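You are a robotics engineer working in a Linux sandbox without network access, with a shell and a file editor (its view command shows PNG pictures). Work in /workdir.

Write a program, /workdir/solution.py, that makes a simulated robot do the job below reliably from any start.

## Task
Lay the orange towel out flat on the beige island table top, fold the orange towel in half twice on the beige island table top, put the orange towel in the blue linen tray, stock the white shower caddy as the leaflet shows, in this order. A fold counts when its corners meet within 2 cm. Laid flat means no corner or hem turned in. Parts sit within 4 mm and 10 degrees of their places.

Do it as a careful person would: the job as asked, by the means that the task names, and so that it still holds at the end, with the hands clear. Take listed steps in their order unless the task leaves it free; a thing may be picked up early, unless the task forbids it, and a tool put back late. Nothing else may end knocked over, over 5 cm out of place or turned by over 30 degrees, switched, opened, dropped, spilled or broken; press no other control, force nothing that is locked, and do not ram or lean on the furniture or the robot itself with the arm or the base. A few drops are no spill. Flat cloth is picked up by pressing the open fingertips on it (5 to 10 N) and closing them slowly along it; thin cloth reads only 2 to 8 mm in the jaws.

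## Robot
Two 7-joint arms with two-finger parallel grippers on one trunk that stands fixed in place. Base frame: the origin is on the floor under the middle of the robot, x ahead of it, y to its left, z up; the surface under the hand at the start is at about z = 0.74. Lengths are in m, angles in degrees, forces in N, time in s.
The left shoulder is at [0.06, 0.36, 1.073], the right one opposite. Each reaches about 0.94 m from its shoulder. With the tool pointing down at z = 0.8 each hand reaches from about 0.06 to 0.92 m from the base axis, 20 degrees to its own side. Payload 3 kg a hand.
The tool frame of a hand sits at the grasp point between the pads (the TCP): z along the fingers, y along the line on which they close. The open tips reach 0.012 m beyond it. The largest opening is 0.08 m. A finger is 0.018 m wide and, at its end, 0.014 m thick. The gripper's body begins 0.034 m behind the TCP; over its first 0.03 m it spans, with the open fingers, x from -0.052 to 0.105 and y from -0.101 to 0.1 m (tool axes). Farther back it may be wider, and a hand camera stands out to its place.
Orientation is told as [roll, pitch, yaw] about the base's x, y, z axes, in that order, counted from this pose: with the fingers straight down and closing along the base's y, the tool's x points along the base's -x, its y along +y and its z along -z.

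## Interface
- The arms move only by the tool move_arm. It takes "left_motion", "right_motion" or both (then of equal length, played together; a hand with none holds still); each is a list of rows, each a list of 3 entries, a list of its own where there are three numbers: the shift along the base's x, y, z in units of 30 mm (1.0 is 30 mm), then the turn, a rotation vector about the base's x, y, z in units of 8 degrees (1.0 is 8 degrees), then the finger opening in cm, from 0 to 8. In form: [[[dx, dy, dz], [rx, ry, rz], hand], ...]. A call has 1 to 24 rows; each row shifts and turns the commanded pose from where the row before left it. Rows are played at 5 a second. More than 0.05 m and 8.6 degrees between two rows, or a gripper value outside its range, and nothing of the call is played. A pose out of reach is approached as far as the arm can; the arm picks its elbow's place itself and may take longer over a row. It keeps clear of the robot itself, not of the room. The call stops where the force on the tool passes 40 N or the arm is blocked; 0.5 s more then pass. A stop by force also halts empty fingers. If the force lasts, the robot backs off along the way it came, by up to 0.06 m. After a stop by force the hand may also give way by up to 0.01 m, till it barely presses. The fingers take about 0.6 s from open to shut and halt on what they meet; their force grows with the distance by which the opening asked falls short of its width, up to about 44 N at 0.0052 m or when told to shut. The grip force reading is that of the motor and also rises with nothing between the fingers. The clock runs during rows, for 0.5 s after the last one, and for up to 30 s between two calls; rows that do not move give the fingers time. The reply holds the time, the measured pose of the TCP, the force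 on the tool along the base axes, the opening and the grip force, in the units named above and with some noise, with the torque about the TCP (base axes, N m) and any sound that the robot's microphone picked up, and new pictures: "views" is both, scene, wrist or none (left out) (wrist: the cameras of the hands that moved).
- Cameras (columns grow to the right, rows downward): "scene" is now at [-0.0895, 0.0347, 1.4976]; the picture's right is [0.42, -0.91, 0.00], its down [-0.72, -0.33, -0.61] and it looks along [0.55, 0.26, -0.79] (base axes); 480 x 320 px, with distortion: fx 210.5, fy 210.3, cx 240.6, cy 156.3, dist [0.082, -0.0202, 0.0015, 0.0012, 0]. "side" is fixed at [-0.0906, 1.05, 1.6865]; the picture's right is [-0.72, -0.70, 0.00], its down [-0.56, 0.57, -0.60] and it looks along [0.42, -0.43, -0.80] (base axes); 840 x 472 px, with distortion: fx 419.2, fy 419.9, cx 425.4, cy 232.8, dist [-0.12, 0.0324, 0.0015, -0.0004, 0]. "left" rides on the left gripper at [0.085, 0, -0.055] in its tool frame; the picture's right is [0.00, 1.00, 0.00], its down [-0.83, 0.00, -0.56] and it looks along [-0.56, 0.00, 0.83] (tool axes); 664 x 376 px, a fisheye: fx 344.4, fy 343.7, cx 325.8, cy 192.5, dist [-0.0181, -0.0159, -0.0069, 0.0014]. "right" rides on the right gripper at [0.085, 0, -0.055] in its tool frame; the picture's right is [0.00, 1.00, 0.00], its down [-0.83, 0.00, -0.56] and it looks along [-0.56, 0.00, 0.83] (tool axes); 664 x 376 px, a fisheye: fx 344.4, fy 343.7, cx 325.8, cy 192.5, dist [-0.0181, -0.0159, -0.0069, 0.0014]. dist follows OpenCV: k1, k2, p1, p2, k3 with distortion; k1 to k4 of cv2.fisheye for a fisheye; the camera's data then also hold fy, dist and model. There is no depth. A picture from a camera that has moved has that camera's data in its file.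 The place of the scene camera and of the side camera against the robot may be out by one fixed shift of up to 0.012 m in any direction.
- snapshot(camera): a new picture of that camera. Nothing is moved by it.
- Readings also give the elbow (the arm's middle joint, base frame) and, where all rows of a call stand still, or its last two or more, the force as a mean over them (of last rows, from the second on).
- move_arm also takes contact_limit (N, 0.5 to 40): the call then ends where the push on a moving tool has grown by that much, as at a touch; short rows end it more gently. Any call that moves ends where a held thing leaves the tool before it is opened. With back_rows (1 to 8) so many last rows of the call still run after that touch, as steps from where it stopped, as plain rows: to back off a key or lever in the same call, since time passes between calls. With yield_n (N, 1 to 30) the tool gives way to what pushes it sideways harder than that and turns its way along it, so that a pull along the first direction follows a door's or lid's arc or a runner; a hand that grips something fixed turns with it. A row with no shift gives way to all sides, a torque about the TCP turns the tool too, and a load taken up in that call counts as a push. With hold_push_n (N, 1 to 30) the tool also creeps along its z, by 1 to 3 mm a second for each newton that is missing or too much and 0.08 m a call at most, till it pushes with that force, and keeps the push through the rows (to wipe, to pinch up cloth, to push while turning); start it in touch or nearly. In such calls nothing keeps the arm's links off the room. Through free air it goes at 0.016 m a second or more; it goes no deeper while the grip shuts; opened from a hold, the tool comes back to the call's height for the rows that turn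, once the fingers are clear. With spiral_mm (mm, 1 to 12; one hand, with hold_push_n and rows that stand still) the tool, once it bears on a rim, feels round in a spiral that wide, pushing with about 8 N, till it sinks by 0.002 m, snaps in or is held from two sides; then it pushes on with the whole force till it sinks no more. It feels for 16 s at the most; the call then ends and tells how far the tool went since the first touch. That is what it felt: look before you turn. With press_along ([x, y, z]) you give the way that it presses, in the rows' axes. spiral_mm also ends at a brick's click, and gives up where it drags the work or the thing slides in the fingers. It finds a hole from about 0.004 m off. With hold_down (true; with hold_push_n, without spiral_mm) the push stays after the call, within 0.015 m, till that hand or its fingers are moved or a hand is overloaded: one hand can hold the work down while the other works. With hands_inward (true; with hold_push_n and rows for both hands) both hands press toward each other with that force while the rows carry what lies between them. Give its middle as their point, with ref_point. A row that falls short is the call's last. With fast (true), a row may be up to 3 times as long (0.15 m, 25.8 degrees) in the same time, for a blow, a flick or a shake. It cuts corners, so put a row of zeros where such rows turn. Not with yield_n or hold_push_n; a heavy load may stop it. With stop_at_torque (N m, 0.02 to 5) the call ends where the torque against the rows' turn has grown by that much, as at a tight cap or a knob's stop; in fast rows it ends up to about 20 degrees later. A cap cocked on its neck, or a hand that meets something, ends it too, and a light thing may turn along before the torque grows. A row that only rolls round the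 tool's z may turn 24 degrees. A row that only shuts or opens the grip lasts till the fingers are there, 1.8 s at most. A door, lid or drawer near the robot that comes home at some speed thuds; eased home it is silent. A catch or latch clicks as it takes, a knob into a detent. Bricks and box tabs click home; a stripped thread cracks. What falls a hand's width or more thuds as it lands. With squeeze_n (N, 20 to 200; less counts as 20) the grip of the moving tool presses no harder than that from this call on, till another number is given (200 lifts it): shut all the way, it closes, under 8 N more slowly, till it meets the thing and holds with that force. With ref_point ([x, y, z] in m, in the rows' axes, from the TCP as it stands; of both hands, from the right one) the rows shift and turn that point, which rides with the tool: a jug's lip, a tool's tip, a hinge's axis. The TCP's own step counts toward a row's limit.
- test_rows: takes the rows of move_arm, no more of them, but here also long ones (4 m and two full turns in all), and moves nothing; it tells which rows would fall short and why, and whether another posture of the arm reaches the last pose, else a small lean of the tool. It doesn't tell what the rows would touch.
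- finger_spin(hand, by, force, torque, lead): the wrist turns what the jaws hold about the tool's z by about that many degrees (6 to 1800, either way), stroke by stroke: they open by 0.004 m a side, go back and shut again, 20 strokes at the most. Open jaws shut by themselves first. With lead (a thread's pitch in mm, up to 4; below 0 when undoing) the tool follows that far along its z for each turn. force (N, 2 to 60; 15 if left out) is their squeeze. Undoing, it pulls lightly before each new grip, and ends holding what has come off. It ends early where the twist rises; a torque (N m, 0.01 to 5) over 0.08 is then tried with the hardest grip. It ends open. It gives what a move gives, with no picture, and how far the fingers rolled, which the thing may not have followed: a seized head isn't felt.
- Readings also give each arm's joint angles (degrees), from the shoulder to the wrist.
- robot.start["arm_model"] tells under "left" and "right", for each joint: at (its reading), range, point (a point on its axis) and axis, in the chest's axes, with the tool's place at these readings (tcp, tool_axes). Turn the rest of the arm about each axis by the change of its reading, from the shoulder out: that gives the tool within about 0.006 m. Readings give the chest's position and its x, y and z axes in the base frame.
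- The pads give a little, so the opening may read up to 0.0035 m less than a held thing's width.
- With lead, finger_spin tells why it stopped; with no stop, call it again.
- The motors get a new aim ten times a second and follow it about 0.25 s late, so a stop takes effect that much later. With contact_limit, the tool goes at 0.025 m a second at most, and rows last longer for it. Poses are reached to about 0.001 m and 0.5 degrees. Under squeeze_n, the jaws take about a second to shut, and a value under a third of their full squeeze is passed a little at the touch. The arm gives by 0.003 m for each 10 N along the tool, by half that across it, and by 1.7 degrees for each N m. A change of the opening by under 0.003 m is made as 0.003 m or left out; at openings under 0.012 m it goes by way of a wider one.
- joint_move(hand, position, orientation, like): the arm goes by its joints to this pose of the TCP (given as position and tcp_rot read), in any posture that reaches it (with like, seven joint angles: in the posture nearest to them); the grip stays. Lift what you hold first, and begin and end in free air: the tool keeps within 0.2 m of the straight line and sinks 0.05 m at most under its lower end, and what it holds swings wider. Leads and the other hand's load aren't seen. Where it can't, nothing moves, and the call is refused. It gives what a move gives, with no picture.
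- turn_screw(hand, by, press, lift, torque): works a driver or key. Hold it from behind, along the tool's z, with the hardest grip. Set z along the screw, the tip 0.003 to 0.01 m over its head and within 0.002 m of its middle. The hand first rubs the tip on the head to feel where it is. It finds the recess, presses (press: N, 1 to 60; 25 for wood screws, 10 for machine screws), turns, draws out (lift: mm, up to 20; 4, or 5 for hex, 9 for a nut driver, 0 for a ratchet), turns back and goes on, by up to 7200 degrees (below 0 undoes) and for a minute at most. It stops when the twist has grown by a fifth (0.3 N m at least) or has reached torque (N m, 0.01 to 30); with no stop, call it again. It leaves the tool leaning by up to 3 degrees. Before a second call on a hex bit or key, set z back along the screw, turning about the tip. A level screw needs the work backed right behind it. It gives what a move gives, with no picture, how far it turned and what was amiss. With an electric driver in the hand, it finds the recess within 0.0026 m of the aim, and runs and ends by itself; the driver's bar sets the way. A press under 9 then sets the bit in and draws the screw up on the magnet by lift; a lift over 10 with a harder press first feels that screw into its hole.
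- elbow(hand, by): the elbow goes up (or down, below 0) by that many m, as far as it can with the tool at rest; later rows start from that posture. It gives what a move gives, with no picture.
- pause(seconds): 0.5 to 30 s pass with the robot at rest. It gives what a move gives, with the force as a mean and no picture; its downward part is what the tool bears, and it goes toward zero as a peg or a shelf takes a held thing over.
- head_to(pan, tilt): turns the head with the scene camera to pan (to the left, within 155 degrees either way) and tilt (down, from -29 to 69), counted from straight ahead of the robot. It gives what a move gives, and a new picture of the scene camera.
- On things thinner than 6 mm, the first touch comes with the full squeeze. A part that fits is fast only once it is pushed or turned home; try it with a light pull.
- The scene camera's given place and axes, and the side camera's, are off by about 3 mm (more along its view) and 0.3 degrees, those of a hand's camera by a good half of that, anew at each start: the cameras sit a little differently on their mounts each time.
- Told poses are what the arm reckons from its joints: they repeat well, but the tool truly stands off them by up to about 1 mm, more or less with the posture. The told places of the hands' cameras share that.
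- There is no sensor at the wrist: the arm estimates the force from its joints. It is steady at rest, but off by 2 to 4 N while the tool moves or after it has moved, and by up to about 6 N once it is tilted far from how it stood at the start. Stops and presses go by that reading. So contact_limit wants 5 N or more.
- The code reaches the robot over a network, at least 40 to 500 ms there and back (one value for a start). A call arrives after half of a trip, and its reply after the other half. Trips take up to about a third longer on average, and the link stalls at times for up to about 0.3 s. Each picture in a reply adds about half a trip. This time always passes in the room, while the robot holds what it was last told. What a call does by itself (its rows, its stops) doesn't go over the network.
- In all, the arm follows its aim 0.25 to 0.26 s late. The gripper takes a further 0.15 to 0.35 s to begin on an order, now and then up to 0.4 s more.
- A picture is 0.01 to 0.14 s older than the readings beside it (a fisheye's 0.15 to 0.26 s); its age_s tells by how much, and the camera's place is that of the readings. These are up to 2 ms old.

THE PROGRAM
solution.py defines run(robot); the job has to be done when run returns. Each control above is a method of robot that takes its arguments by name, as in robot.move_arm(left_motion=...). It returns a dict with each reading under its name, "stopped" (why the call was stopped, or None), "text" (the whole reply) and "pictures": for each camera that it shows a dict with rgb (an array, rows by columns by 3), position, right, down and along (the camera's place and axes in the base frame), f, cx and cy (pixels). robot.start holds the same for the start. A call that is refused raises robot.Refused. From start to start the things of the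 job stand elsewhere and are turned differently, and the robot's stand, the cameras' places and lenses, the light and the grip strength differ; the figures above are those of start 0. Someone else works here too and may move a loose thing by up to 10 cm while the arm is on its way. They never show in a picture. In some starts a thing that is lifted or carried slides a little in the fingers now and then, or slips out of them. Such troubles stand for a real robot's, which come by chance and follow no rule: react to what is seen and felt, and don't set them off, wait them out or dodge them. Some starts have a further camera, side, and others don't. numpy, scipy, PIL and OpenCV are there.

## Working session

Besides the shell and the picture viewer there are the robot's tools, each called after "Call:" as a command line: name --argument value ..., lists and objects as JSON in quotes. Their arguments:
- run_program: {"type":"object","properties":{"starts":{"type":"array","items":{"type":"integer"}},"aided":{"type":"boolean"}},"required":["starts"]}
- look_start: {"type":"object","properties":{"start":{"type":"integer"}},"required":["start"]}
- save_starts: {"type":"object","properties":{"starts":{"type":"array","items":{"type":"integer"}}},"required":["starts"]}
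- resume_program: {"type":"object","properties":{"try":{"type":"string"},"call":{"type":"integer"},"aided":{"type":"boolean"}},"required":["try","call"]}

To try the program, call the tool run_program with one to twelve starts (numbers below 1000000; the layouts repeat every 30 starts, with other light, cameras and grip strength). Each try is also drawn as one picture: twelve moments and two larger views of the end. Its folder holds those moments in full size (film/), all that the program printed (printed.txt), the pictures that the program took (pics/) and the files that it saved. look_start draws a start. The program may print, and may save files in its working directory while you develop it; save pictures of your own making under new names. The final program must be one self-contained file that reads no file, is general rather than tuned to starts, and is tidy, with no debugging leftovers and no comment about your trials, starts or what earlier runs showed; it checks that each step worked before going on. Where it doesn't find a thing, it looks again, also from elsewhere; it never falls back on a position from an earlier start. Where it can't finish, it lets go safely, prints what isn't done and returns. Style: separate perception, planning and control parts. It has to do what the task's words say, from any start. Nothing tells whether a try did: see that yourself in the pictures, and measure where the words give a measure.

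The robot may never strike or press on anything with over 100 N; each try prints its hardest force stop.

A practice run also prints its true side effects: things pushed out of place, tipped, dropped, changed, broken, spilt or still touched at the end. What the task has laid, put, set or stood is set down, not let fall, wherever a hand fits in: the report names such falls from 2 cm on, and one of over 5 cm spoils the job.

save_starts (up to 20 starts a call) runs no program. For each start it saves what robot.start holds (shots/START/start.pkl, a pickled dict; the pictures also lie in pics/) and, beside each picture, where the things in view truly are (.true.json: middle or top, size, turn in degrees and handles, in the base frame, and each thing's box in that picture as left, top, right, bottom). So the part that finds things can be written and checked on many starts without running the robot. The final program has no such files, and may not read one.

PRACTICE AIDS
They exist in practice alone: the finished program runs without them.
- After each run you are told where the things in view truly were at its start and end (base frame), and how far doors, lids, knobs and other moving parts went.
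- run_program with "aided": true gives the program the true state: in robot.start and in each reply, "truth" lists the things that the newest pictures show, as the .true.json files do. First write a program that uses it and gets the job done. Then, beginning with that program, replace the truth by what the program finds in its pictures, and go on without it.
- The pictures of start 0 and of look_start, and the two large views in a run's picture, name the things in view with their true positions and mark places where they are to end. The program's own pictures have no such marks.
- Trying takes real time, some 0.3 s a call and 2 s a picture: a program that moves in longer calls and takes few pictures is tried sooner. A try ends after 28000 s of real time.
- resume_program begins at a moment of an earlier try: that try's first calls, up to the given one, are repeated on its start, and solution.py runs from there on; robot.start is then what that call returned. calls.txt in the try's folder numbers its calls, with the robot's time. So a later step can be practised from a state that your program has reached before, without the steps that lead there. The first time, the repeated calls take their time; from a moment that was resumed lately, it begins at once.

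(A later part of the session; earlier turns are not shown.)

```bash
cd /workdir; cat src/b_see.py
```

```text
# ======================================================================================================
# Perception
# ======================================================================================================

# Colours as directions and least strengths in the plane (log red/green, log blue/green), counted from
# the table's own beige, so that neither brightness nor colour cast matters.
COLOURS = {"pink": (3, 78, 0.155), "purple": (56, 90, 0.45), "blue": (108, 152, 0.40), "green": (192, 228, 0.40),
           "yellow": (256, 287, 0.33), "orange": (289, 340, 0.30)}
BEIGE = np.array([0.06, -0.155])


class View:
    """A picture of a hand camera, with its geometry and its colours."""

    def __init__(self, picture, opening, mount=np.zeros(6)):
        self.rgb = np.asarray(picture["rgb"])
        u, _, vt = np.linalg.svd(np.array([picture["right"], picture["down"], picture["along"]], float))
        self.told = np.array(picture["position"], float), u @ vt
        self.focal = np.array([picture["f"], picture["fy"]])
        self.middle = np.array([picture["cx"], picture["cy"]])
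        self.distortion = np.array(picture["dist"], float)
        self.remount(mount)
        self.usable = self._usable(opening)
        self._measure_colours()

    def remount(self, mount):
        """Correct the camera's told pose by a shift and a turn in its own axes."""
        place, axes = self.told
        self.place, self.axes = place + mount[:3] @ axes, turn(mount[3:]).T @ axes

    def _stretch(self, angle):
        square = np.minimum(angle, 1.35) ** 2
        return 1 + square * np.polyval(self.distortion[::-1], square)

    def _pixels(self, local):
        off_axis = np.hypot(local[..., 0], local[..., 1]) + 1e-12
        angle = np.arctan2(off_axis, local[..., 2])
        return local[..., :2] * (angle * self._stretch(angle) / off_axis)[..., None] * self.focal + self.middle

    def project(self, points):
        return self._pixels((points - self.place) @ self.axes.T)

    def rays(self, pixels):
        flat = (pixels - self.middle) / self.focal
        radius = norm(flat) + 1e-12
        angle = radius
        for _ in range(8):
            angle = radius / self._stretch(angle)
        return np.concatenate([flat * (np.sin(angle) / radius)[..., None], np.cos(angle)[..., None]], -1) @ self.axes

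    def on_level(self, pixels, z):
        rays = self.rays(pixels)
        return self.place + rays * ((z - self.place[2]) / np.minimum(rays[..., 2], -1e-3))[..., None]

    def sample(self, image, points):
        """Values of a one-channel image where the points appear; 0 outside the picture."""
        pixels = self.project(points)
        return ndimage.map_coordinates(image, [pixels[..., 1], pixels[..., 0]], np.float32, order=1)

    def shows(self, points, solids=()):
        """Which points lie in the picture with neither the fingers nor one of the solids before them."""
        seen = self.sample(self.usable, points) > 0.99
        if solids:
            sight = points[:, None] + unit(self.place - points)[:, None] * np.arange(0.002, 0.13, 0.004)[:, None]
            seen &= clearance(sight, solids).min(1) > 0
        return seen

    def _usable(self, opening):
        """The part of the picture that is not taken by the lens's rim or the hand's own fingers."""
        height, width = self.rgb.shape[:2]
        columns, rows = np.meshgrid(np.arange(width), np.arange(height))
        usable = (norm((np.dstack([columns, rows]) - self.middle) / self.focal) < 1.0).astype(np.uint8)
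        camera, axes = np.array([0.085, 0, -0.055]), np.array([[0, 1, 0], [-0.827, 0, -0.562], [-0.562, 0, 0.827]])
        for side, section in itertools.product((-1, 1), FINGER):
            points = section * (1, side, 1) + Y * side * opening / 2
            hull = cv2.convexHull(np.round(self._pixels((points - camera) @ axes.T)).astype(np.int32))
            cv2.fillConvexPoly(usable, hull, 0)
        return cv2.erode(usable, np.ones((11, 11), np.uint8), borderType=cv2.BORDER_CONSTANT, borderValue=0)

    def _measure_colours(self):
        smooth = cv2.GaussianBlur(self.rgb.astype(np.float32), (0, 0), 0.8) + 3
        self.grey = self.rgb.astype(np.float32).mean(2)
        chroma = np.log(smooth[..., ::2] / smooth[..., 1:2])
        table = (norm(chroma - BEIGE) < 0.09) & (smooth[..., 1] > 110) & (self.usable > 0)
        enough = table.sum() > 5000
        self.chroma = chroma - (np.median(chroma[table], 0) if enough else BEIGE)
        self.light = smooth[..., 1] / (np.median(smooth[..., 1][table]) if enough else 180.0)
        self.strength = norm(self.chroma) * (smooth.max(2) > 35)
        self.hue = np.degrees(np.arctan2(self.chroma[..., 1], self.chroma[..., 0])) % 360

    def mask(self, colour):
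        low, high, least = COLOURS[colour]
        mask = ((self.hue > low) & (self.hue < high) & (self.strength > least)).astype(np.uint8) & self.usable
        if colour == "pink":
            mask &= (self.hue < 50) | (cv2.dilate(self.mask("purple"), np.ones((15, 15), np.uint8)) == 0)
        return cv2.morphologyEx(mask, cv2.MORPH_OPEN, np.ones((3, 3), np.uint8))

    def bare_table(self):
        return ((self.strength < 0.11) & (self.chroma[..., 1] < 0.06) & (self.light > 0.5)).astype(np.uint8) & self.usable


# Corner points of a finger's pad, slope and root in the tool frame, y counted outward from the pad's face.
FINGER = (lattice((-0.009, 0.009), (0, 0.015), (-0.007, 0.012)).reshape(-1, 3),
          np.array([(x, y, z) for x in (-0.0105, 0.0105)
                    for y, z in ((0.008, -0.005), (0.016, -0.005), (0.010, -0.022), (0.027, -0.022))]),
          lattice((-0.0105, 0.0105), (0.008, 0.027), (-0.034, -0.022)).reshape(-1, 3))


class Plan:
    """A level grid over the table, for laying pictures out as if seen from straight above."""

    def __init__(self, low, high, step, z):
        self.low, self.step = np.array(low[:2], float), step
        self.points = lattice(np.arange(low[0], high[0], step), np.arange(low[1], high[1], step), [z])[:, :, 0]

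    def share(self, views, image_of):
        """For each cell: the share of the views seeing it that mark it, and the number that see it."""
        seen = sum(view.sample(view.usable, self.points) for view in views)
        marked = sum(view.sample(image_of(view), self.points) for view in views)
        return marked / np.maximum(seen, 0.5), seen

    def place(self, cells):
        """Places of (column, row) pairs, the way OpenCV gives them."""
        return self.low + np.asarray(cells, float)[..., ::-1] * self.step

    def lookup(self, image, points):
        cells = (np.asarray(points)[..., :2] - self.low) / self.step
        return ndimage.map_coordinates(image.astype(np.float32), [cells[..., 0], cells[..., 1]], order=1)


# ---- The items for the caddy -------------------------------------------------------------------------

def colour_patches(view, colour):
    """The patches of a colour small enough to be (part of) an item, and the mask of the larger ones."""
    count, labels, stats, centres = cv2.connectedComponentsWithStats(view.mask(colour))
    distance = norm(view.on_level(centres[1:], BOARD_Z + 0.03) - view.place)
    large = stats[1:, 2:4].max(1) / view.focal[0] * distance > 0.16
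    small = np.isin(labels, np.arange(1, count)[~large & (stats[1:, 4] >= 12)])
    return labels * small, np.isin(labels, np.arange(1, count)[large])


class Silhouette:
    """An item's coloured part in one view, as planes through the camera that touch it all round."""

    def __init__(self, view, item, near, radius):
        self.view, self.normals = view, np.empty((0, 3))
        labels = colour_patches(view, item.colour)[0]
        self.mask = (labels > 0).astype(np.uint8)
        rows, columns = np.nonzero(labels)
        rays = view.rays(np.stack([columns, rows], -1).astype(float))
        close = norm(np.cross(rays, near - view.place)) < radius
        index = labels[rows, columns]
        own = np.bincount(index, close, labels.max() + 1) > 0.5 * np.bincount(index, minlength=labels.max() + 1)
        rays = rays[own[index]]
        if len(rays) < 40:
            return
        ahead = unit(rays.mean(0))
        across = unit(np.cross(ahead, view.axes[1]))
        angles = np.radians(np.arange(0, 360, 10.0))[:, None]
        outward = np.cos(angles) * across + np.sin(angles) * np.cross(ahead, across)
        slopes = (rays / (rays @ ahead)[:, None] @ outward.T).max(0) + 0.2 / view.focal[0]
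        self.normals = unit(outward - slopes[:, None] * ahead)


def fit_pose(item, pose, silhouettes, freedoms, others, spreads=(0.003, 0.0)):
    """Move a pose till the item's hull touches the planes of the silhouettes.

    Each row of freedoms is a shift and a turn by one standard deviation.  Returns the pose and the
    misfit, from 0 (all planes are touched) to 1.
    """
    amounts, moved, misfit = np.zeros(len(freedoms)), pose, 1.0
    for spread in spreads:
        hull = item.hull @ moved[1].T + moved[0]
        hiding = [*others, *(part.placed(moved) for part in item.trim)]
        planes = []
        for silhouette in silhouettes:
            view = silhouette.view
            normals = silhouette.normals[view.shows(hull, hiding)[(hull @ silhouette.normals.T).argmax(0)]]
            noise = np.full(len(normals), 0.0002 + 0.8 * norm(moved[0] - view.place) / view.focal[0])
            planes.append(np.column_stack([normals, normals @ view.place, noise]))
        planes = np.vstack(planes)
        if len(planes) < 8:
            return moved, 1.0
        normals, offsets, noise = planes[:, :3], planes[:, 3], planes[:, 4]
        for _ in range(6):
            arms = item.hull @ moved[1].T
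            arms = arms[(arms @ normals.T).argmax(0)]
            gaps = ((arms + moved[0]) * normals).sum(1) - offsets
            slopes = np.hstack([normals, np.radians(np.cross(arms, normals))]) @ freedoms.T
            weights = 1 / (spread ** 2 + noise ** 2 + gaps ** 2)
            amounts -= np.linalg.solve(slopes.T * weights @ slopes + np.eye(len(amounts)),
                                       slopes.T @ (weights * gaps) + amounts)
            motion = amounts @ freedoms
            moved = pose[0] + motion[:3], turn(motion[3:]) @ pose[1]
        misfit = np.mean(gaps ** 2 / (gaps ** 2 + 4 * noise ** 2))
    return moved, misfit


def paint_misfit(item, pose, silhouettes, others):
    """Share of the item's visible surface that lacks the colour, or has it where the label should be."""
    spots, normals = item.spots @ pose[1].T + pose[0], item.spot_normals @ pose[1].T
    hiding = [*others, *(part.placed(pose) for part in item.trim)]
    wrong = []
    for silhouette in silhouettes:
        view = silhouette.view
        seen = ((unit(view.place - spots) * normals).sum(1) > 0.35) & view.shows(spots, hiding)
        wrong.extend((view.sample(silhouette.mask, spots[seen]) > 0.5) != item.spot_tinted[seen])
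    return np.mean(wrong) if wrong else 0.0


def bristle_texture(item, pose, views):
    """How strongly the brightness ripples along the strip where the bristles would be."""
    strip = lattice(np.arange(-0.026, 0.026, 0.0013), [0.0], item.height / 2 - np.array([0.003, 0.005, 0.007]))
    strip = strip[:, 0] @ pose[1].T + pose[0] + Z * 0.005
    ripples = [np.median(np.abs(np.diff(np.log(view.sample(view.grey, strip).mean(1) + 10), 2)))
               for view in views if view.shows(strip.reshape(-1, 3)).all()]
    return np.mean(ripples) if ripples else 0.0


def is_upright(pose, within=3.0):
    return pose[1][2, 2] > np.cos(np.radians(within))


def levelled(item, rotation):
    """The nearest rotation in which the item rests on level ground."""
    up = rotation[2]
    if item.round:
        level = Z * np.sign(up[2]) if abs(up[2]) > 0.7 else unit(up * (1, 1, 0))
    else:
        level = np.sign(up) * (np.abs(up) == np.abs(up).max())
    axis = np.cross(rotation @ level, Z)
    return turn(unit(axis) * np.degrees(np.arcsin(norm(axis)))) @ rotation


def resting(item, place, rotation, ground):
    return at_height(place, ground + item.reach_down(rotation)), rotation


SLIDING = np.diag([0.03, 0.03, 0, 0, 0, 30])[[0, 1, 5]]
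LEANING = np.diag([0.03, 0.03, 0.002, 10, 10, 30])


def settle(item, pose, silhouettes, others):
    """The best fit with the item level on the table, level on the board, or leaning on the board's edge."""
    rotation = levelled(item, pose[1])
    level, misfit = min((fit_pose(item, resting(item, pose[0], rotation, ground), silhouettes, SLIDING, others)
                         for ground in (TABLE_Z, BOARD_Z)), key=lambda fit: fit[1])
    leaning = fit_pose(item, level, silhouettes, LEANING, others)[0]
    leaning, leaning_misfit = fit_pose(item, resting(item, *leaning, TABLE_Z), silhouettes, LEANING, others)
    tilt = norm(turn_between(levelled(item, leaning[1]), leaning[1]))
    return (leaning, leaning_misfit) if 5 < tilt < 35 and leaning_misfit < misfit - 0.06 else (level, misfit)


def refine_item(item, pose, views, others):
    """The item's pose if the views, and the last one in particular, show it near the given one; else None."""
    silhouettes = [Silhouette(view, item, pose[0], item.height * 0.7) for view in views]
    found, misfit = settle(item, pose, silhouettes, others)
    latest = fit_pose(item, found, silhouettes[-1:], SLIDING * 1e-6, others, (0.0,))[1]
    sound = max(misfit, latest) < 0.5 and paint_misfit(item, found, silhouettes, others) < 0.3
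    return found if sound and norm(found[0] - pose[0]) < 0.02 else None


def likely_places(item, views, low, high):
    """The places that lie close to a patch of the item's colour in the most views."""
    points = lattice(np.arange(low[0], high[0], 0.008), np.arange(low[1], high[1], 0.008),
                     np.arange(TABLE_Z + 0.012, BOARD_Z + item.height * 0.7, 0.01)).reshape(-1, 3)
    scores = np.zeros(len(points))
    for view in views:
        labels, large = colour_patches(view, item.colour)
        apart = view.sample(ndimage.distance_transform_edt(labels == 0), points) * norm(points - view.place) / view.focal[0]
        scores += view.sample(view.usable & ~large, points) * (np.exp(-(apart / 0.02) ** 2) - 0.25) * labels.any()
    places = []
    while len(places) < 3 and scores.max() > 1.0:
        near = norm(points - points[scores.argmax()]) < 0.06
        places.append(points[near & (scores > 0.8 * scores.max())].mean(0))
        scores[near] = 0
    return places


def find_item(item, views, low, high, others):
    """Search the region for an item in any of the ways in which it can rest; None if it is not there."""
    best = 0.75, None
    for place in likely_places(item, views, low, high):
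        silhouettes = [Silhouette(view, item, place, item.height * 0.9) for view in views]
        if sum(len(silhouette.normals) > 0 for silhouette in silhouettes) < 2:
            continue
        fits = []
        for rest in item.rests:
            span = 180 if not item.round else 360 if rest[2, 2] < 0.5 else 1
            for yaw in range(0, span, 45):
                start = resting(item, place, turn(yaw * Z) @ rest, (TABLE_Z + BOARD_Z) / 2)
                pose, misfit = fit_pose(item, start, silhouettes, SLIDING, others, (0.012, 0.003))
                fits.append((misfit + paint_misfit(item, pose, silhouettes, others), pose))
        for _, start in sorted(fits, key=lambda fit: fit[0])[:4]:
            pose, misfit = settle(item, start, silhouettes, others)
            misfit += paint_misfit(item, pose, silhouettes, others)
            if misfit < best[0]:
                best = misfit, pose
    return best[1] if best[1] is None or item.round else top_side_up(item, best[1], views)


def top_side_up(item, pose, views):
    """Of the two poses that give a block the same silhouettes, the one with its top at the right end."""
    flipped = pose[0] - pose[1][:, 2] * item.bristles, pose[1] @ turn(180 * Y)
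    if abs(pose[1][2, 2]) > 0.7:
        return pose if pose[1][2, 2] > 0 else flipped
    return max(pose, flipped, key=lambda either: bristle_texture(item, either, views) if item.bristles else 0)


# ---- The caddy ---------------------------------------------------------------------------------------

def caddy_rims():
    """Points on the pockets' rims in the caddy's frame, and at each the direction into the pocket."""
    points, inward = [], []
    for item in ITEMS:
        middle, half = at_height(item.pocket, 0), item.size[1::-1] / 2 + POCKET_PLAY
        if item.round:
            spokes = [toward(angle) for angle in range(0, 360, 15)]
            points += [middle + spoke * half[0] for spoke in spokes]
            inward += [-spoke for spoke in spokes]
            continue
        for side in (-1, 1):
            for along in np.linspace(-0.85, 0.85, 9):
                points.append(middle + X * side * half[0] + Y * along * half[1])
                inward.append(-X * side)
            for along in np.linspace(-0.6, 0.6, 4):
                points.append(middle + Y * side * half[1] + X * along * half[0])
                inward.append(-Y * side)
    return np.array(points), np.array(inward)


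RIM_POINTS, RIM_INWARD = caddy_rims()


def spot_caddy(views, low, high):
    """Rough pose of the caddy, by matching its white top and dark pockets; None if nothing matches."""
    plan = Plan(low, high, 0.003, CADDY_TOP_Z)
    whiteness = plan.share(views, lambda view: np.clip(view.light - 2 * view.strength, 0, 1.3) * view.usable)[0]
    cells = lattice(*[np.arange(-38, 39) * plan.step] * 2, [0.0])[:, :, 0]
    holes = [Solid(at_height(item.pocket, 0), (*(item.size[1::-1] / 2 + POCKET_PLAY), 1), round_=item.round)
             for item in ITEMS]
    best = 0.45, None
    for yaw in range(-90, 91, 5):
        local = cells @ turn(yaw * Z)
        outside = Solid((0, 0, 0), (*CADDY_SIZE[:2] / 2, 1)).distance(local)
        white = (outside < 0) & (clearance(local, holes) > 0)
        template = np.where(outside < 0.006, white - white[outside < 0.006].mean(), 0).astype(np.float32)
        scores = cv2.matchTemplate(whiteness.astype(np.float32), template, cv2.TM_CCORR) / (template ** 2).sum()
        _, score, _, cell = cv2.minMaxLoc(scores)
        if score > best[0] * 0.5 and (best[1] is None or score > best[0]):
            best = score, (at_height(plan.place(np.array(cell) + 38), CADDY_TOP_Z), turn(yaw * Z))
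    return best[1]


def rim_pixels(view, caddy, others, search):
    """Which rim points the view shows as a step from bright to dark, and the pixels of these steps."""
    points, inward = RIM_POINTS @ caddy[1].T + caddy[0], RIM_INWARD @ caddy[1].T
    step = 0.00025
    offsets = np.arange(-search - 0.001, search + 0.001, step)
    lines = points[:, None] + inward[:, None] * offsets[:, None]
    drops = -ndimage.gaussian_filter1d(view.sample(view.grey, lines), 0.0006 / step, axis=1, order=1, mode="nearest")
    peak = drops[:, 4:-4].argmax(1) + 4
    before, top, after = (drops[np.arange(len(peak)), peak + shift] for shift in (-1, 0, 1))
    offset = offsets[peak] + step * np.clip(0.5 * (before - after) / np.minimum(before - 2 * top + after, -1e-6), -1, 1)
    found = points + inward * offset[:, None]
    good = (top > 2.0) & (top >= np.maximum(before, after)) & (view.sample(view.strength, found) < 0.3)
    for shift in (-0.002, 0.002):
        good &= view.shows(found + inward * shift, others)
    return np.nonzero(good)[0], view.project(found[good])


def fit_caddy(caddy, views, others, mount, calibrate=False):
    """Refine the caddy's pose on its rims and, if asked, the camera's mount with it.

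    Returns the pose and the mount, or None if the rims are not where they should be.
    """
    scale = np.array([0.02, 0.02, 10, 0.0003] + [0.0015] * 3 + [0.2] * 3)
    start, first_mount = caddy, mount

    def apply(amounts):
        change = np.pad(amounts, (0, 10 - len(amounts))) * scale
        for view in views:
            view.remount(first_mount + change[4:])
        return (start[0] + at_height(change, 0), turn(change[2] * Z) @ start[1]), first_mount + change[4:], change[3]

    def gaps(amounts, rims):
        (middle, rotation), _, bloom = apply(amounts)
        return np.concatenate([(((view.on_level(pixels, middle[2]) - middle) @ rotation - RIM_POINTS[index])
                                * RIM_INWARD[index]).sum(1) - bloom for view, (index, pixels) in zip(views, rims)])

    def costs(amounts, rims, spread):
        return np.concatenate([np.arcsinh(gaps(amounts, rims) / spread), amounts])

    amounts = np.zeros(10 if calibrate else 4)
    for search, spread in ((0.007, 0.002), (0.003, 0.0007), (0.0015, 0.0004)):
        rims = [rim_pixels(view, caddy, others, search) for view in views]
        if sum(len(index) for index, _ in rims) < 20:
            break
        amounts = optimize.least_squares(costs, amounts, args=(rims, spread), diff_step=1e-4, max_nfev=15).x
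        caddy, mount, _ = apply(amounts)
    else:
        expected = sum(view.shows(RIM_POINTS @ caddy[1].T + caddy[0], others).sum() for view in views)
        if (np.abs(gaps(amounts, rims)) < 0.0008).sum() > max(18, 0.45 * expected):
            return caddy, mount
    apply(amounts * 0)
    return None
```

```bash
cd /workdir/dev; for f in base0.py lib1.py e6.py e7.py e21.py e25.py e26.py; do echo "#### $f"; cat $f; done
```

```text
#### base0.py
import time, pickle, sys
import numpy as np, cv2
from scipy.spatial.transform import Rotation as Rot
R0=np.diag([-1.,1.,-1.])
def rpy(r,p,y): return Rot.from_euler('xyz',[r,p,y],degrees=True).as_matrix()@R0
def rv(v): return Rot.from_rotvec(np.radians(np.array(v,float))).as_matrix()
def lean(yaw,tilt,az):
    a=np.radians(az); return rv(np.array([np.sin(a),-np.cos(a),0])*tilt)@rpy(0,0,yaw)
T0=time.time()
_log=open('log.txt','w')
def print(*a): _log.write(' '.join(str(x) for x in a)+'\n'); _log.flush()
SH={'left':np.array([0.06,0.36,1.073]),'right':np.array([0.06,-0.36,1.073])}
def span(h,p,R):
    z=R[:,2]; d=SH[h]-(np.array(p)-0.207*z); a=d@z; r=np.linalg.norm(d-a*z)
    return np.hypot(a,r-0.088)
def carry(h,p,yaw,t0=0,lim=0.675):
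    az=np.degrees(np.arctan2(p[1]-SH[h][1],p[0]-SH[h][0])); best=None
    if span(h,p,lean(yaw,t0,az))<0.245:
        for t in np.arange(t0,-60,-1.):
            if span(h,p,lean(yaw,t,az))>=0.245: return (np.array(p,float),lean(yaw,t,az))
    for t in np.arange(t0,90,1.):
        R=lean(yaw,t,az); sp=span(h,p,R)
        if best is None or sp<best[0]: best=(sp,R)
        if sp<lim: break
    return (np.array(p,float),best[1])
class Bot:
    def __init__(s,robot):
        s.r=robot; s.last=robot.start; s.open={h:(8 if robot.start[h+'_opening']>0.075 else 0 if robot.start[h+'_gripper_force']>15 else robot.start[h+'_opening']*100) for h in('left','right')}; s.n=0
        s.truth={}; s.take(robot.start)
    def take(s,r):
        for t in r.get('truth',[]) or []: s.truth[t['name']+('_top' if 'top' in t else '')]=t
    def pos(s,h): return np.array(s.last[h+'_position'])
    def rot(s,h): return rpy(*s.last[h+'_tcp_rot'])
    def path(s,paths,**kw):
        rows={}
        for h,P in paths.items():
            p,R=s.pos(h),s.rot(h); out=[]
            for w in P:
                if len(w)>2: s.open[h]=w[2]
                out.append([((np.array(w[0])-p)/0.03).tolist(),(np.degrees(Rot.from_matrix(w[1]@R.T).as_rotvec())/8).tolist(),float(s.open[h])])
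                p,R=np.array(w[0]),w[1]
            rows[h]=out; n=len(out)
        for i in range(0,n,24):
            s.last=s.r.move_arm(**{h+'_motion':v[i:i+24] for h,v in rows.items()},**kw); s.take(s.last)
            if s.last['stopped']: print('stopped',s.last['stopped']); break
        for h,P in paths.items():
            e=np.linalg.norm(s.pos(h)-P[-1][0])
            if e>0.005: print('short',h,round(e,3),s.pos(h),s.last[h+'_joint angles'])
        return s.last
    def go(s,step=0.045,**kw):
        g={h:kw.pop(h) for h in('left','right') if h in kw}
        g={h:(v if isinstance(v,list) else [v]) for h,v in g.items()}
        cur={h:(s.pos(h),s.rot(h),s.open[h]) for h in g}; paths={h:[] for h in g}
        for k in range(len(next(iter(g.values())))):
            n=1; tg={}
            for h in g:
                w=g[h][k]; p0,Ra,o0=cur[h]
                tg[h]=(np.array(w[0],float),w[1] if w[1] is not None else Ra,w[2] if len(w)>2 else o0)
                n=max(n,int(np.ceil(np.linalg.norm(tg[h][0]-p0)/step)),int(np.ceil(np.degrees(Rot.from_matrix(tg[h][1]@Ra.T).magnitude())/(8 if not kw.get('fast') else 16))))
            for h in g:
                p0,Ra,o0=cur[h]; p1,Rb,o1=tg[h]; w=Rot.from_matrix(Rb@Ra.T).as_rotvec()
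                paths[h]+=[(p0+(p1-p0)*i/n,Rot.from_rotvec(w*i/n).as_matrix()@Ra,o0+(o1-o0)*i/n) for i in range(1,n+1)]
                cur[h]=tg[h]
        return s.path(paths,**kw)
    def grip(s,n=4,**kw):
        g={h:kw.pop(h) for h in('left','right') if h in kw}
        P={h:[(s.pos(h)+[0,0,-0.00005*(i+1)],s.rot(h),s.open[h]+(o-s.open[h])*min(1,(i+1)/n)) for i in range(n)] for h,o in g.items()}
        for h,o in g.items(): P[h]+=[(P[h][-1][0],P[h][-1][1],o)]*2
        return s.path(P,**kw)
    def say(s,tag,*hs):
        print(f'[{tag}] t={s.last["time"]:.0f} real={time.time()-T0:.0f}',*[f'{h}: p={s.last[h+"_position"]} r={s.last[h+"_tcp_rot"]} F={s.last[h+"_ft_force"]} o={s.last[h+"_opening"]} g={s.last[h+"_gripper_force"]} j={s.last[h+"_joint angles"]}' for h in hs])
    def snap(s,cam,tag=''):
        r=s.r.snapshot(camera=cam); s.take(r)
        s.n+=1
        pickle.dump(dict(r),open(f'snap_{s.n:02d}_{cam}_{tag}.pkl','wb'))
        for t in r.get('truth',[]) or []:
            if t['name']=='orange towel': print('  ',tag,t['own_corners'],t['lies_open'],t['top_z'])
        return r
    def corners(s): return np.array(s.truth['orange towel']['own_corners'])
    def still(s,hs,os,**kw):
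        for h in hs: s.open[h]=os[-1]
        s.last=s.r.move_arm(**{h+'_motion':[[[0,0,0],[0,0,0],float(o)] for o in os] for h in hs},**kw); s.take(s.last)
    def pinch(s,tg,w=6,z=0.758,f=8):
        s.go(**{h:[([*xy[:2],0.83],R,w),([*xy[:2],z+0.012],R,w),([*xy[:2],z],R,w)] for h,(xy,R) in tg.items()})
        s.still(list(tg),[w,w,w,0,0],hold_push_n=f); s.say('pinched',*tg)
        if min(s.last[h+'_opening'] for h in tg)<0.001: raise SystemExit('missed')
def unit(v): v=np.array(v,float); return v/np.linalg.norm(v)
def ang(d): return np.degrees(np.arctan2(d[1],d[0]))
L,Rr='left','right'
#### lib1.py
import os
def unit(v): v=np.array(v,float); return v/np.linalg.norm(v)
def ang(d): return np.degrees(np.arctan2(d[1],d[0]))
L,Rr='left','right'
def pinchpose(h,xy,yaw):
    best=None
    for dy in (0,-15,15,-30,30,-45,45):
        for t in (0,-5,5,-10,10,-15,15,20,25,30,40):
            R=rpy(0,t,yaw+dy); sp=span(h,[*xy,0.755],R)
            c=abs(dy)/30+abs(t)/15+max(0,sp-0.70)*300+max(0,0.235-sp)*300
            if best is None or c<best[0]: best=(c,R)
    return best[1]
def yawof(R): return ang(-R[:2,0])
class X(Bot):
    o=np.zeros(3)
    def T(s,x,y,z): return np.array([x,y,z])+s.o
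    def both(s,P,**kw): return s.go(left=[p[0] for p in P],right=[p[1] for p in P],**kw)
    def rows(s,P,**kw): return s.path({L:[p[0] for p in P],Rr:[p[1] for p in P]},**kw)
    def look(s,tag,x=0.53,z=1.19):
        s.go(left=[carry(L,s.T(0.48,0.30,1.0),0)+(8,),(s.T(x,0.30,z),rpy(0,18,0),8)],right=[carry(Rr,s.T(0.42,0.05,0.95),45)+(8,),(s.T(0.4,-0.05,1.0),rpy(0,0,45),8)])
        s.snap(L,tag+'T')
    def release(s,hs,w=5):
        s.still(hs,[w]); s.go(**{h:[(s.pos(h)+[0,0,0.04],None,w),(s.pos(h)+[0.03,0,0.12],None,w)] for h in hs})
def home(b,h,p,yaw=0,pitch=0):
    like={L:[0,0,0,110,0,70,0],Rr:[45,10,0,110,0,60,0]}[h]
    b.last=b.r.joint_move(hand=h,position=[float(x) for x in p],orientation=[0,pitch,yaw],like=like); b.say('home',h)
def linepair(b,cx,cy,z,a,g):
    d=np.array([np.cos(np.radians(a)),np.sin(np.radians(a)),0])*g/2; p=b.T(cx,cy,z)
    return carry(L,p+d,a-180,0,0.70),carry(Rr,p-d,a,0,0.70)
def duo(c,a,g,ll=0,lr=None,roll=0):
    lr=ll if lr is None else lr; c=np.array(c,float)
    d=np.array([np.cos(np.radians(a)),np.sin(np.radians(a)),0]); n=np.cross([0,0,1],d)
    return (c+d*g/2,rv(d*roll)@rv(n*ll)@rpy(0,0,a-180)),(c-d*g/2,rv(d*roll)@rv(-n*lr)@rpy(0,0,a))
def report(b,tag,order=(1,2,3,0),cam='side',keep=False):
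    r=b.r.snapshot(camera=cam); b.take(r)
    if keep: b.n+=1; pickle.dump(dict(r),open(f'snap_{b.n:02d}_{cam}_{tag}.pkl','wb'))
    c=b.corners()[list(order)]; print(f'{tag:8s} L1',c[0,:2],'dx',np.round((c[:,0]-c[0,0])*1000),'dy',np.round((c[:,1]-c[0,1])*1000),'z',np.round((c[:,2]-0.74)*1000),'top',b.truth['orange towel']['top_z'])
def edgefold(b,mx,my,g,half,pitch,w,z,xend,rep):
    D=lambda x,z,t=0: duo([x,my,z],90,g,3,3,t)
    e=0.285+b.o[0]
    P=D(mx,0.92); b.both([P])
    b.pinch({L:(P[0][0],P[0][1]),Rr:(P[1][0],P[1][1])},w=w,z=z,f=9)
    top=0.78+half
    b.both([D(mx,0.85),D(mx,top),D(e+0.07,top,30),D(e-0.03,top,pitch)],step=0.03); rep('hang')
    z1=0.755+0.1*np.sin(np.radians(pitch))-0.034*np.cos(np.radians(pitch))+0.012
    b.both([D(e-0.03,z1+0.01,pitch)],step=0.04); b.say('low',L,Rr)
    b.both([D(e+0.015,z1,pitch),D(e+half+0.02,z1,pitch)],step=0.02); rep('on')
    b.both([D(e+half+0.06,0.785,20),D(xend,0.772,10)],step=0.03)
    b.still([L,Rr],[3]); b.both([tuple((w[0],w[1],3) for w in D(xend+0.005,0.85,5))]); rep('free')
def pressturn(b,h,m,t,y0,y1,z,f=6):
    R=rpy(0,0,y0)
    b.go(**{h:[([*m,0.86],R,8),([*m,z+0.015],R,8),([*m,z],R,8)]}); b.still([h],[8]*3,hold_push_n=f); b.say('press',h)
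    p=b.pos(h); t=np.array([*t,p[2]]); n=max(int(abs(y1-y0)/7)+1,int(np.linalg.norm(t-p)/0.015)+1)
    b.path({h:[(p+(t-p)*i/n,rpy(0,0,y0+(y1-y0)*i/n)) for i in range(1,n+1)]},hold_push_n=f); b.say('turned',h)
    b.go(**{h:[(b.pos(h)+[0,0,0.08],None)]})
#### e6.py
import os
def pinchpose(h,xy,yaw):
    best=None
    for dy in (0,-15,15,-30,30,-45,45):
        for t in (0,-5,5,-10,10,-15,15,20,30,40):
            R=rpy(0,t,yaw+dy); sp=span(h,[*xy,0.755],R)
            c=abs(dy)/30+abs(t)/15+max(0,sp-0.70)*300+max(0,0.25-sp)*300
            if best is None or c<best[0]: best=(c,R)
    return best[1]
def run(robot):
    b=Bot(robot); print(os.getcwd(),sys.argv)
    rng=np.random.default_rng(int(robot.start['pictures']['scene']['f']*1000))
    first=int(rng.choice([1,3])); mode=str(rng.choice(['neutral','neutral','r140','vertical'])); print('VAR',first,mode)
    o=np.array(b.truth['blue linen tray_top']['top'])-[0.49,0.015,0.744]; o[2]=0; print('off',o)
    def T(x,y,z): return np.array([x,y,z])+o
    c=b.corners(); d=unit(np.array(b.truth['orange towel']['centre'][:2])-c[first][:2]); a=ang(d)
    az=ang(c[first][:2]-SH[L][:2])
    while a>az+110: a-=360
    flip=0
    if a<az-200: a+=180; flip=180
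    print('yaw',a,flip)
    b.go(left=[carry(L,T(0.5,0.35,1.0),a/2),carry(L,[*c[first][:2],0.92],a)],right=[carry(Rr,T(0.42,-0.05,1.0),40),carry(Rr,T(0.42,-0.08,0.98),70)])
    xy=c[first][:2]+0.028*d
    b.pinch({L:(xy,pinchpose(L,xy,a))})
    ya=-90+flip
    b.go(left=[carry(L,T(0.5,0.28,0.95),a),carry(L,T(0.47,0.22,1.2),(a+ya)/2),carry(L,T(0.45,0.19,1.325),ya)])
    b.still([L],[0]*6)
    b.go(left=[carry(L,T(0.45,0.41,1.10),ya)],step=0.03)
    b.snap('right','tail'); k=first^2
    c=b.corners(); d=unit(b.pos(L)[:2]-c[k][:2]); xy=c[k][:2]+0.028*d
    b.pinch({Rr:(xy,pinchpose(Rr,xy,ang(d)))})
    b.go(left=[carry(L,T(0.45,0.42,1.14),ya),carry(L,T(0.40,0.48,1.18),ya)],right=[carry(Rr,T(0.48,0.18,0.9),90),carry(Rr,T(0.40,0.04,1.03),90)])
    b.go(left=carry(L,T(0.40,0.55,1.2),ya),right=carry(Rr,T(0.40,-0.01,1.02),90),contact_limit=5)
    b.say('taut',L,Rr); b.snap('side','taut'); b.snap('right','taut')
    dist=np.linalg.norm(b.pos(L)-b.pos(Rr))-0.02; print('dist',dist)
    g=np.radians(20)
    def two(x,z,y=0.03): return carry(L,T(x,y+dist*np.cos(g),z+dist*np.sin(g)),ya),carry(Rr,T(x,y,z),90,0)
    P=[two(0.34,0.97),two(0.35,0.92),two(0.46,0.81),two(0.60,0.80)]
    b.go(left=[p[0] for p in P],right=[p[1] for p in P],step=0.03)
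    R=carry(L,T(0.68,0.45,0.84),ya)[1]
    b.go(left=[carry(L,T(0.66,0.48,0.90),ya),(T(0.68,0.45,0.84),R),(T(0.68,0.45,0.84),R,6),carry(L,T(0.64,0.42,0.93),ya),(T(0.55,0.29,0.97),rpy(0,15,0))])
    b.snap('left','flaps')
    c=b.corners(); k2=k^1; xy=c[k2][:2]+[0.028,0]
    b.pinch({L:(xy,pinchpose(L,xy,0))})
    def pair(x,z,gap,yl,yr,t=0,y=0.30,dz=0): return carry(L,T(x,y+gap/2,z-dz),yl,t,0.70),carry(Rr,T(x,y-gap/2,z),yr,t,0.70)
    def both(P,**kw): b.go(left=[p[0] for p in P],right=[p[1] for p in P],**kw)
    if mode=='neutral':
        both([pair(0.55,0.92,0.2,-45,90,y=0.15),pair(0.5,1.1,0.15,-90,90,y=0.2),pair(0.48,1.3,0.15,-90,90,y=0.25)]); yl,yr=-90,90
    if mode=='r140':
        both([pair(0.55,0.92,0.2,-30,110,y=0.15),pair(0.5,1.1,0.2,-45,140,y=0.2),pair(0.48,1.3,0.2,-45,140,y=0.25)]); yl,yr=-45,140
    if mode=='vertical':
        both([pair(0.55,0.92,0.2,-45,90,y=0.15),pair(0.5,1.15,0.17,-90,90,y=0.2,dz=0.1),pair(0.48,1.35,0.16,-90,90,y=0.25,dz=0.16),pair(0.48,1.3,0.16,-90,90,y=0.25)]); yl,yr=-90,90
    b.still([L,Rr],[0]*3); b.snap('side','slack')
    both([pair(0.48,1.3,0.21,yl,yr)])
    both([pair(0.48,1.3,0.31,yl,yr)],contact_limit=5)
    b.say('taut',L,Rr); b.snap('side','taut2'); b.snap('scene','taut2')
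    dist=np.linalg.norm(b.pos(L)-b.pos(Rr))-0.006; print('dist',dist)
    both([pair(0.52,1.25,dist,yl,yr,45)])
    both([pair(0.71,1.24,dist,yl,yr,45),pair(0.66,1.15,dist,yl,yr,35),pair(0.53,0.96,dist,yl,yr,15),pair(0.39,0.80,dist,yl,yr,0),pair(0.32,0.768,dist,yl,yr,0)],step=0.048)
    b.say('laid',L,Rr)
    b.still([L,Rr],[4])
    P=[[(b.pos(h)+[0,0,0.04],None,4),(b.pos(h)+[0.08,0,0.14],None,4)] for h in (L,Rr)]
    b.go(left=P[0]+[carry(L,T(0.52,0.30,1.1),0)+(8,),(T(0.56,0.30,1.19),rpy(0,22,0),8)],right=P[1]+[(T(0.4,-0.05,1.0),rpy(0,0,45),8)]*2)
    b.snap('left','laidT')
    b.say('end',L)
#### e7.py
def run(robot):
    b=X(robot); print('off [0 0]')
    for name,xh,fw,dn,fast in [('a',0.68,0.048,0.045,False),('b',0.66,0.06,0.08,True),('c',0.70,0.035,0.06,True)]:
        if 'orange towel' not in b.truth: b.snap(L,'s')
        c=b.corners(); near=np.argsort(c[:,0])[:2]; kr,kl=near[np.argsort(c[near,1])]
        pl=c[kl,:2]+0.032*unit([1,-1]); pr=c[kr,:2]+0.032*unit([1,1])
        b.pinch({L:(pl,pinchpose(L,pl,-45)),Rr:(pr,pinchpose(Rr,pr,45))},w=5.5)
        gap=np.linalg.norm(pl-pr); print('gap',gap)
        def pair(x,z,g,t=0,y=0.305): return carry(L,b.T(x,y+g/2,z),-45,t,0.70),carry(Rr,b.T(x,y-g/2,z),45,t,0.70)
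        x0=xh-3*fw
        b.both([pair(0.38,0.9,gap-0.02),pair(x0,1.1,gap-0.02,25),pair(x0,1.245,gap-0.02,45)],step=0.04)
        b.both([pair(x0,1.245,0.30,45)],contact_limit=5); b.say('taut',L,Rr)
        g=np.linalg.norm(b.pos(L)-b.pos(Rr))-0.004; print('g',g); b.snap('side',name+'hang')
        top=pair(xh,1.245,g,45)
        def at(x,z): 
            p=pair(x,z,g); return ((p[0][0],top[0][1]),(p[1][0],top[1][1]))
        b.both([at(x0,1.245)]); b.still([L,Rr],[0]*4)
        P=[at(x0+fw*i,1.245) for i in (1,2,3)]+[at(xh,1.245-dn*i) for i in range(1,int(round(0.135/dn))+1)]
        b.rows(P,fast=fast); b.snap('side',name+'touch')
        b.both([pair(0.56,0.96,g,20),pair(0.40,0.81,g),pair(0.335,0.775,g),pair(0.312,0.760,g)],step=0.04)
        b.say('laid',L,Rr); b.release([L,Rr]); b.look(name)
#### e21.py
def run(robot):
    b=X(robot); print('off [0 0]')
    b.snap(L,'s'); c=b.corners()
    rep=lambda t,**k: report(b,t,order=(3,0,2,1),**k)
    edgefold(b,c[:,0].mean(),c[:,1].mean(),0.245,0.235,45,5.0,0.758,0.60,rep)
    b.go(right=([0.42,0.0,0.95],rpy(0,0,90),8))
    c=b.corners(); m=c[:,:2].mean(0)+[0.115,0]
    pressturn(b,L,m,[0.47,0.32],-90,0,0.763)
    b.go(left=([0.48,0.30,1.1],rpy(0,15,0))); b.snap(L,'turnT'); rep('turned')
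    c=b.corners(); near=np.argsort(c[:,0])[:2]
    rep=lambda t,**k: report(b,t,order=(0,3,2,1) if 1 in near else (1,2,3,0),**k)
    edgefold(b,c[:,0].mean(),c[:,1].mean()+0.113,0.18,0.15,57,5.0,0.763,0.60,rep)
    b.go(left=([0.45,0.45,1.05],rpy(0,0,-45),8),right=([0.48,0.2,1.0],rpy(0,15,0),8)); b.snap(Rr,'f2T')
#### e25.py
def run(robot):
    b=X(robot); print('off [0 0]')
    rep=lambda t,**k: report(b,t,order=(0,1,2,3),**k)
    rep('start'); c=b.corners()
    m=[c[:,0].mean()+0.078,c[:,1].mean()-0.115]
    b.go(right=([0.42,-0.02,0.98],rpy(0,0,90),8))
    pressturn(b,L,m,[0.44,0.27],0,-90,0.773)
    b.go(left=[([0.45,0.35,0.95],rpy(0,0,-60),8),([0.42,0.5,1.05],rpy(0,0,-30),8)]); rep('turned'); c=b.corners()
    w=8; R=rpy(0,0,90)
    p=[c[:,0].mean()-0.033,c[:,1].mean()-0.072]; R=carry(Rr,[*p,0.76],90,0,0.70)[1]
    b.go(right=[([*p,0.86],R,w),([*p,0.785],R,w),([*p,0.772],R,w)])
    b.still([Rr],[w,w,w,w,0,0],hold_push_n=20); b.say('pinch',Rr); b.snap(Rr,'pinch'); rep('pinch')
    R=rpy(0,0,90)
    b.go(right=[([p[0]-0.03,p[1],0.86],R),([p[0]-0.10,p[1]-0.02,1.03],R),([0.265,0.015,1.03],R)],step=0.03); rep('hang')
    b.go(right=[([0.265,0.015,0.86],R),([0.30,0.015,0.83],R),([0.42,0.015,0.825],R),([0.605,0.015,0.815],R)],step=0.025); b.snap(Rr,'far'); rep('far')
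    b.go(right=[([0.60,0.015,0.80],R),([0.57,0.015,0.778],R),([0.565,0.015,0.766],R)],step=0.015); rep('in'); b.snap(Rr,'in'); b.say('in',Rr)
    b.still([Rr],[2,4,6,w]); b.say('opened',Rr); b.snap(Rr,'opened')
    b.go(right=[([0.565,0.015,0.85],R,8),([0.49,0.015,1.0],rpy(0,15,0),8)]); rep('free'); b.snap(Rr,'end')
    b.go(right=[([0.49,0.10,0.92],rpy(0,0,-45),8),([0.49,0.05,0.86],rpy(0,0,-60),8)]);b.snap(Rr,'end2')
#### e26.py
def run(robot):
    b=X(robot); o=np.array(b.truth['blue linen tray_top']['top'])-[0.49,0.015,0.744]; o[2]=0; b.o=o; print('off',o)
    T=b.T
    b.go(left=(T(0.45,0.55,1.2),rpy(0,20,0)) if o[1]>-0.2 else carry(L,T(0.40,0.55,1.2),0),right=(T(0.44,0.05,1.15),rpy(0,20,0))); b.snap(L,'over'); b.snap(Rr,'tray')
    for i,(x,y,yaw) in enumerate([(0.45,0.56,0),(0.45,0.82,0),(0.43,0.76,60),(0.43,0.64,-60)]):
        b.go(left=(T(x,y,0.99),rpy(0,12,yaw))); b.still([L],[8]); b.snap(L,f'survey{i}')
    for i,(yaw,z) in enumerate([(-60,0.9),(0,0.9),(70,0.9),(0,0.96)]):
        b.go(left=(T(0.55,0.70,z),rpy(0,0,yaw))); b.still([L],[8]); b.snap(L,f'caddy{i}')
    for k in ['pink soap bar','yellow nail brush','orange lotion bottle','purple deodorant bottle','green shampoo bottle','blue shower gel bottle']:
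        if k not in b.truth: continue
        c=b.truth[k]['centre']
        for yaw in ((0,70) if k[0] in 'py' or b.truth[k]['tilt'] else (0,)):
            b.go(left=carry(L,[c[0],c[1],0.89],yaw)); b.still([L],[8]); b.snap(L,f'{k[:3]}{yaw}')
    if int(os.getcwd().split('start')[1])==100:
        b.go(left=([0.5,0.33,1.0],rpy(0,0,0)),right=([0.5,0.12,0.98],rv([50,0,0])@rpy(0,0,90)))
        b.snap(Rr,'hand0'); b.say('hand0',L,Rr)
        b.go(left=([0.5,0.33,1.0],rpy(0,0,-90),2.2)); b.still([L],[2.2]*2); b.snap(Rr,'hand90'); b.say('hand90',L,Rr)
        r=robot.test_rows(left_motion=[[[0,0,-3],[0,0,0],8],[[20,0,0],[0,0,0],8],[[-20,0,0],[0,0,0],8]]); print(r)
        r=robot.test_rows(left_motion=[[[0,0,-3],[0,0,0],8]]); print(r)
```

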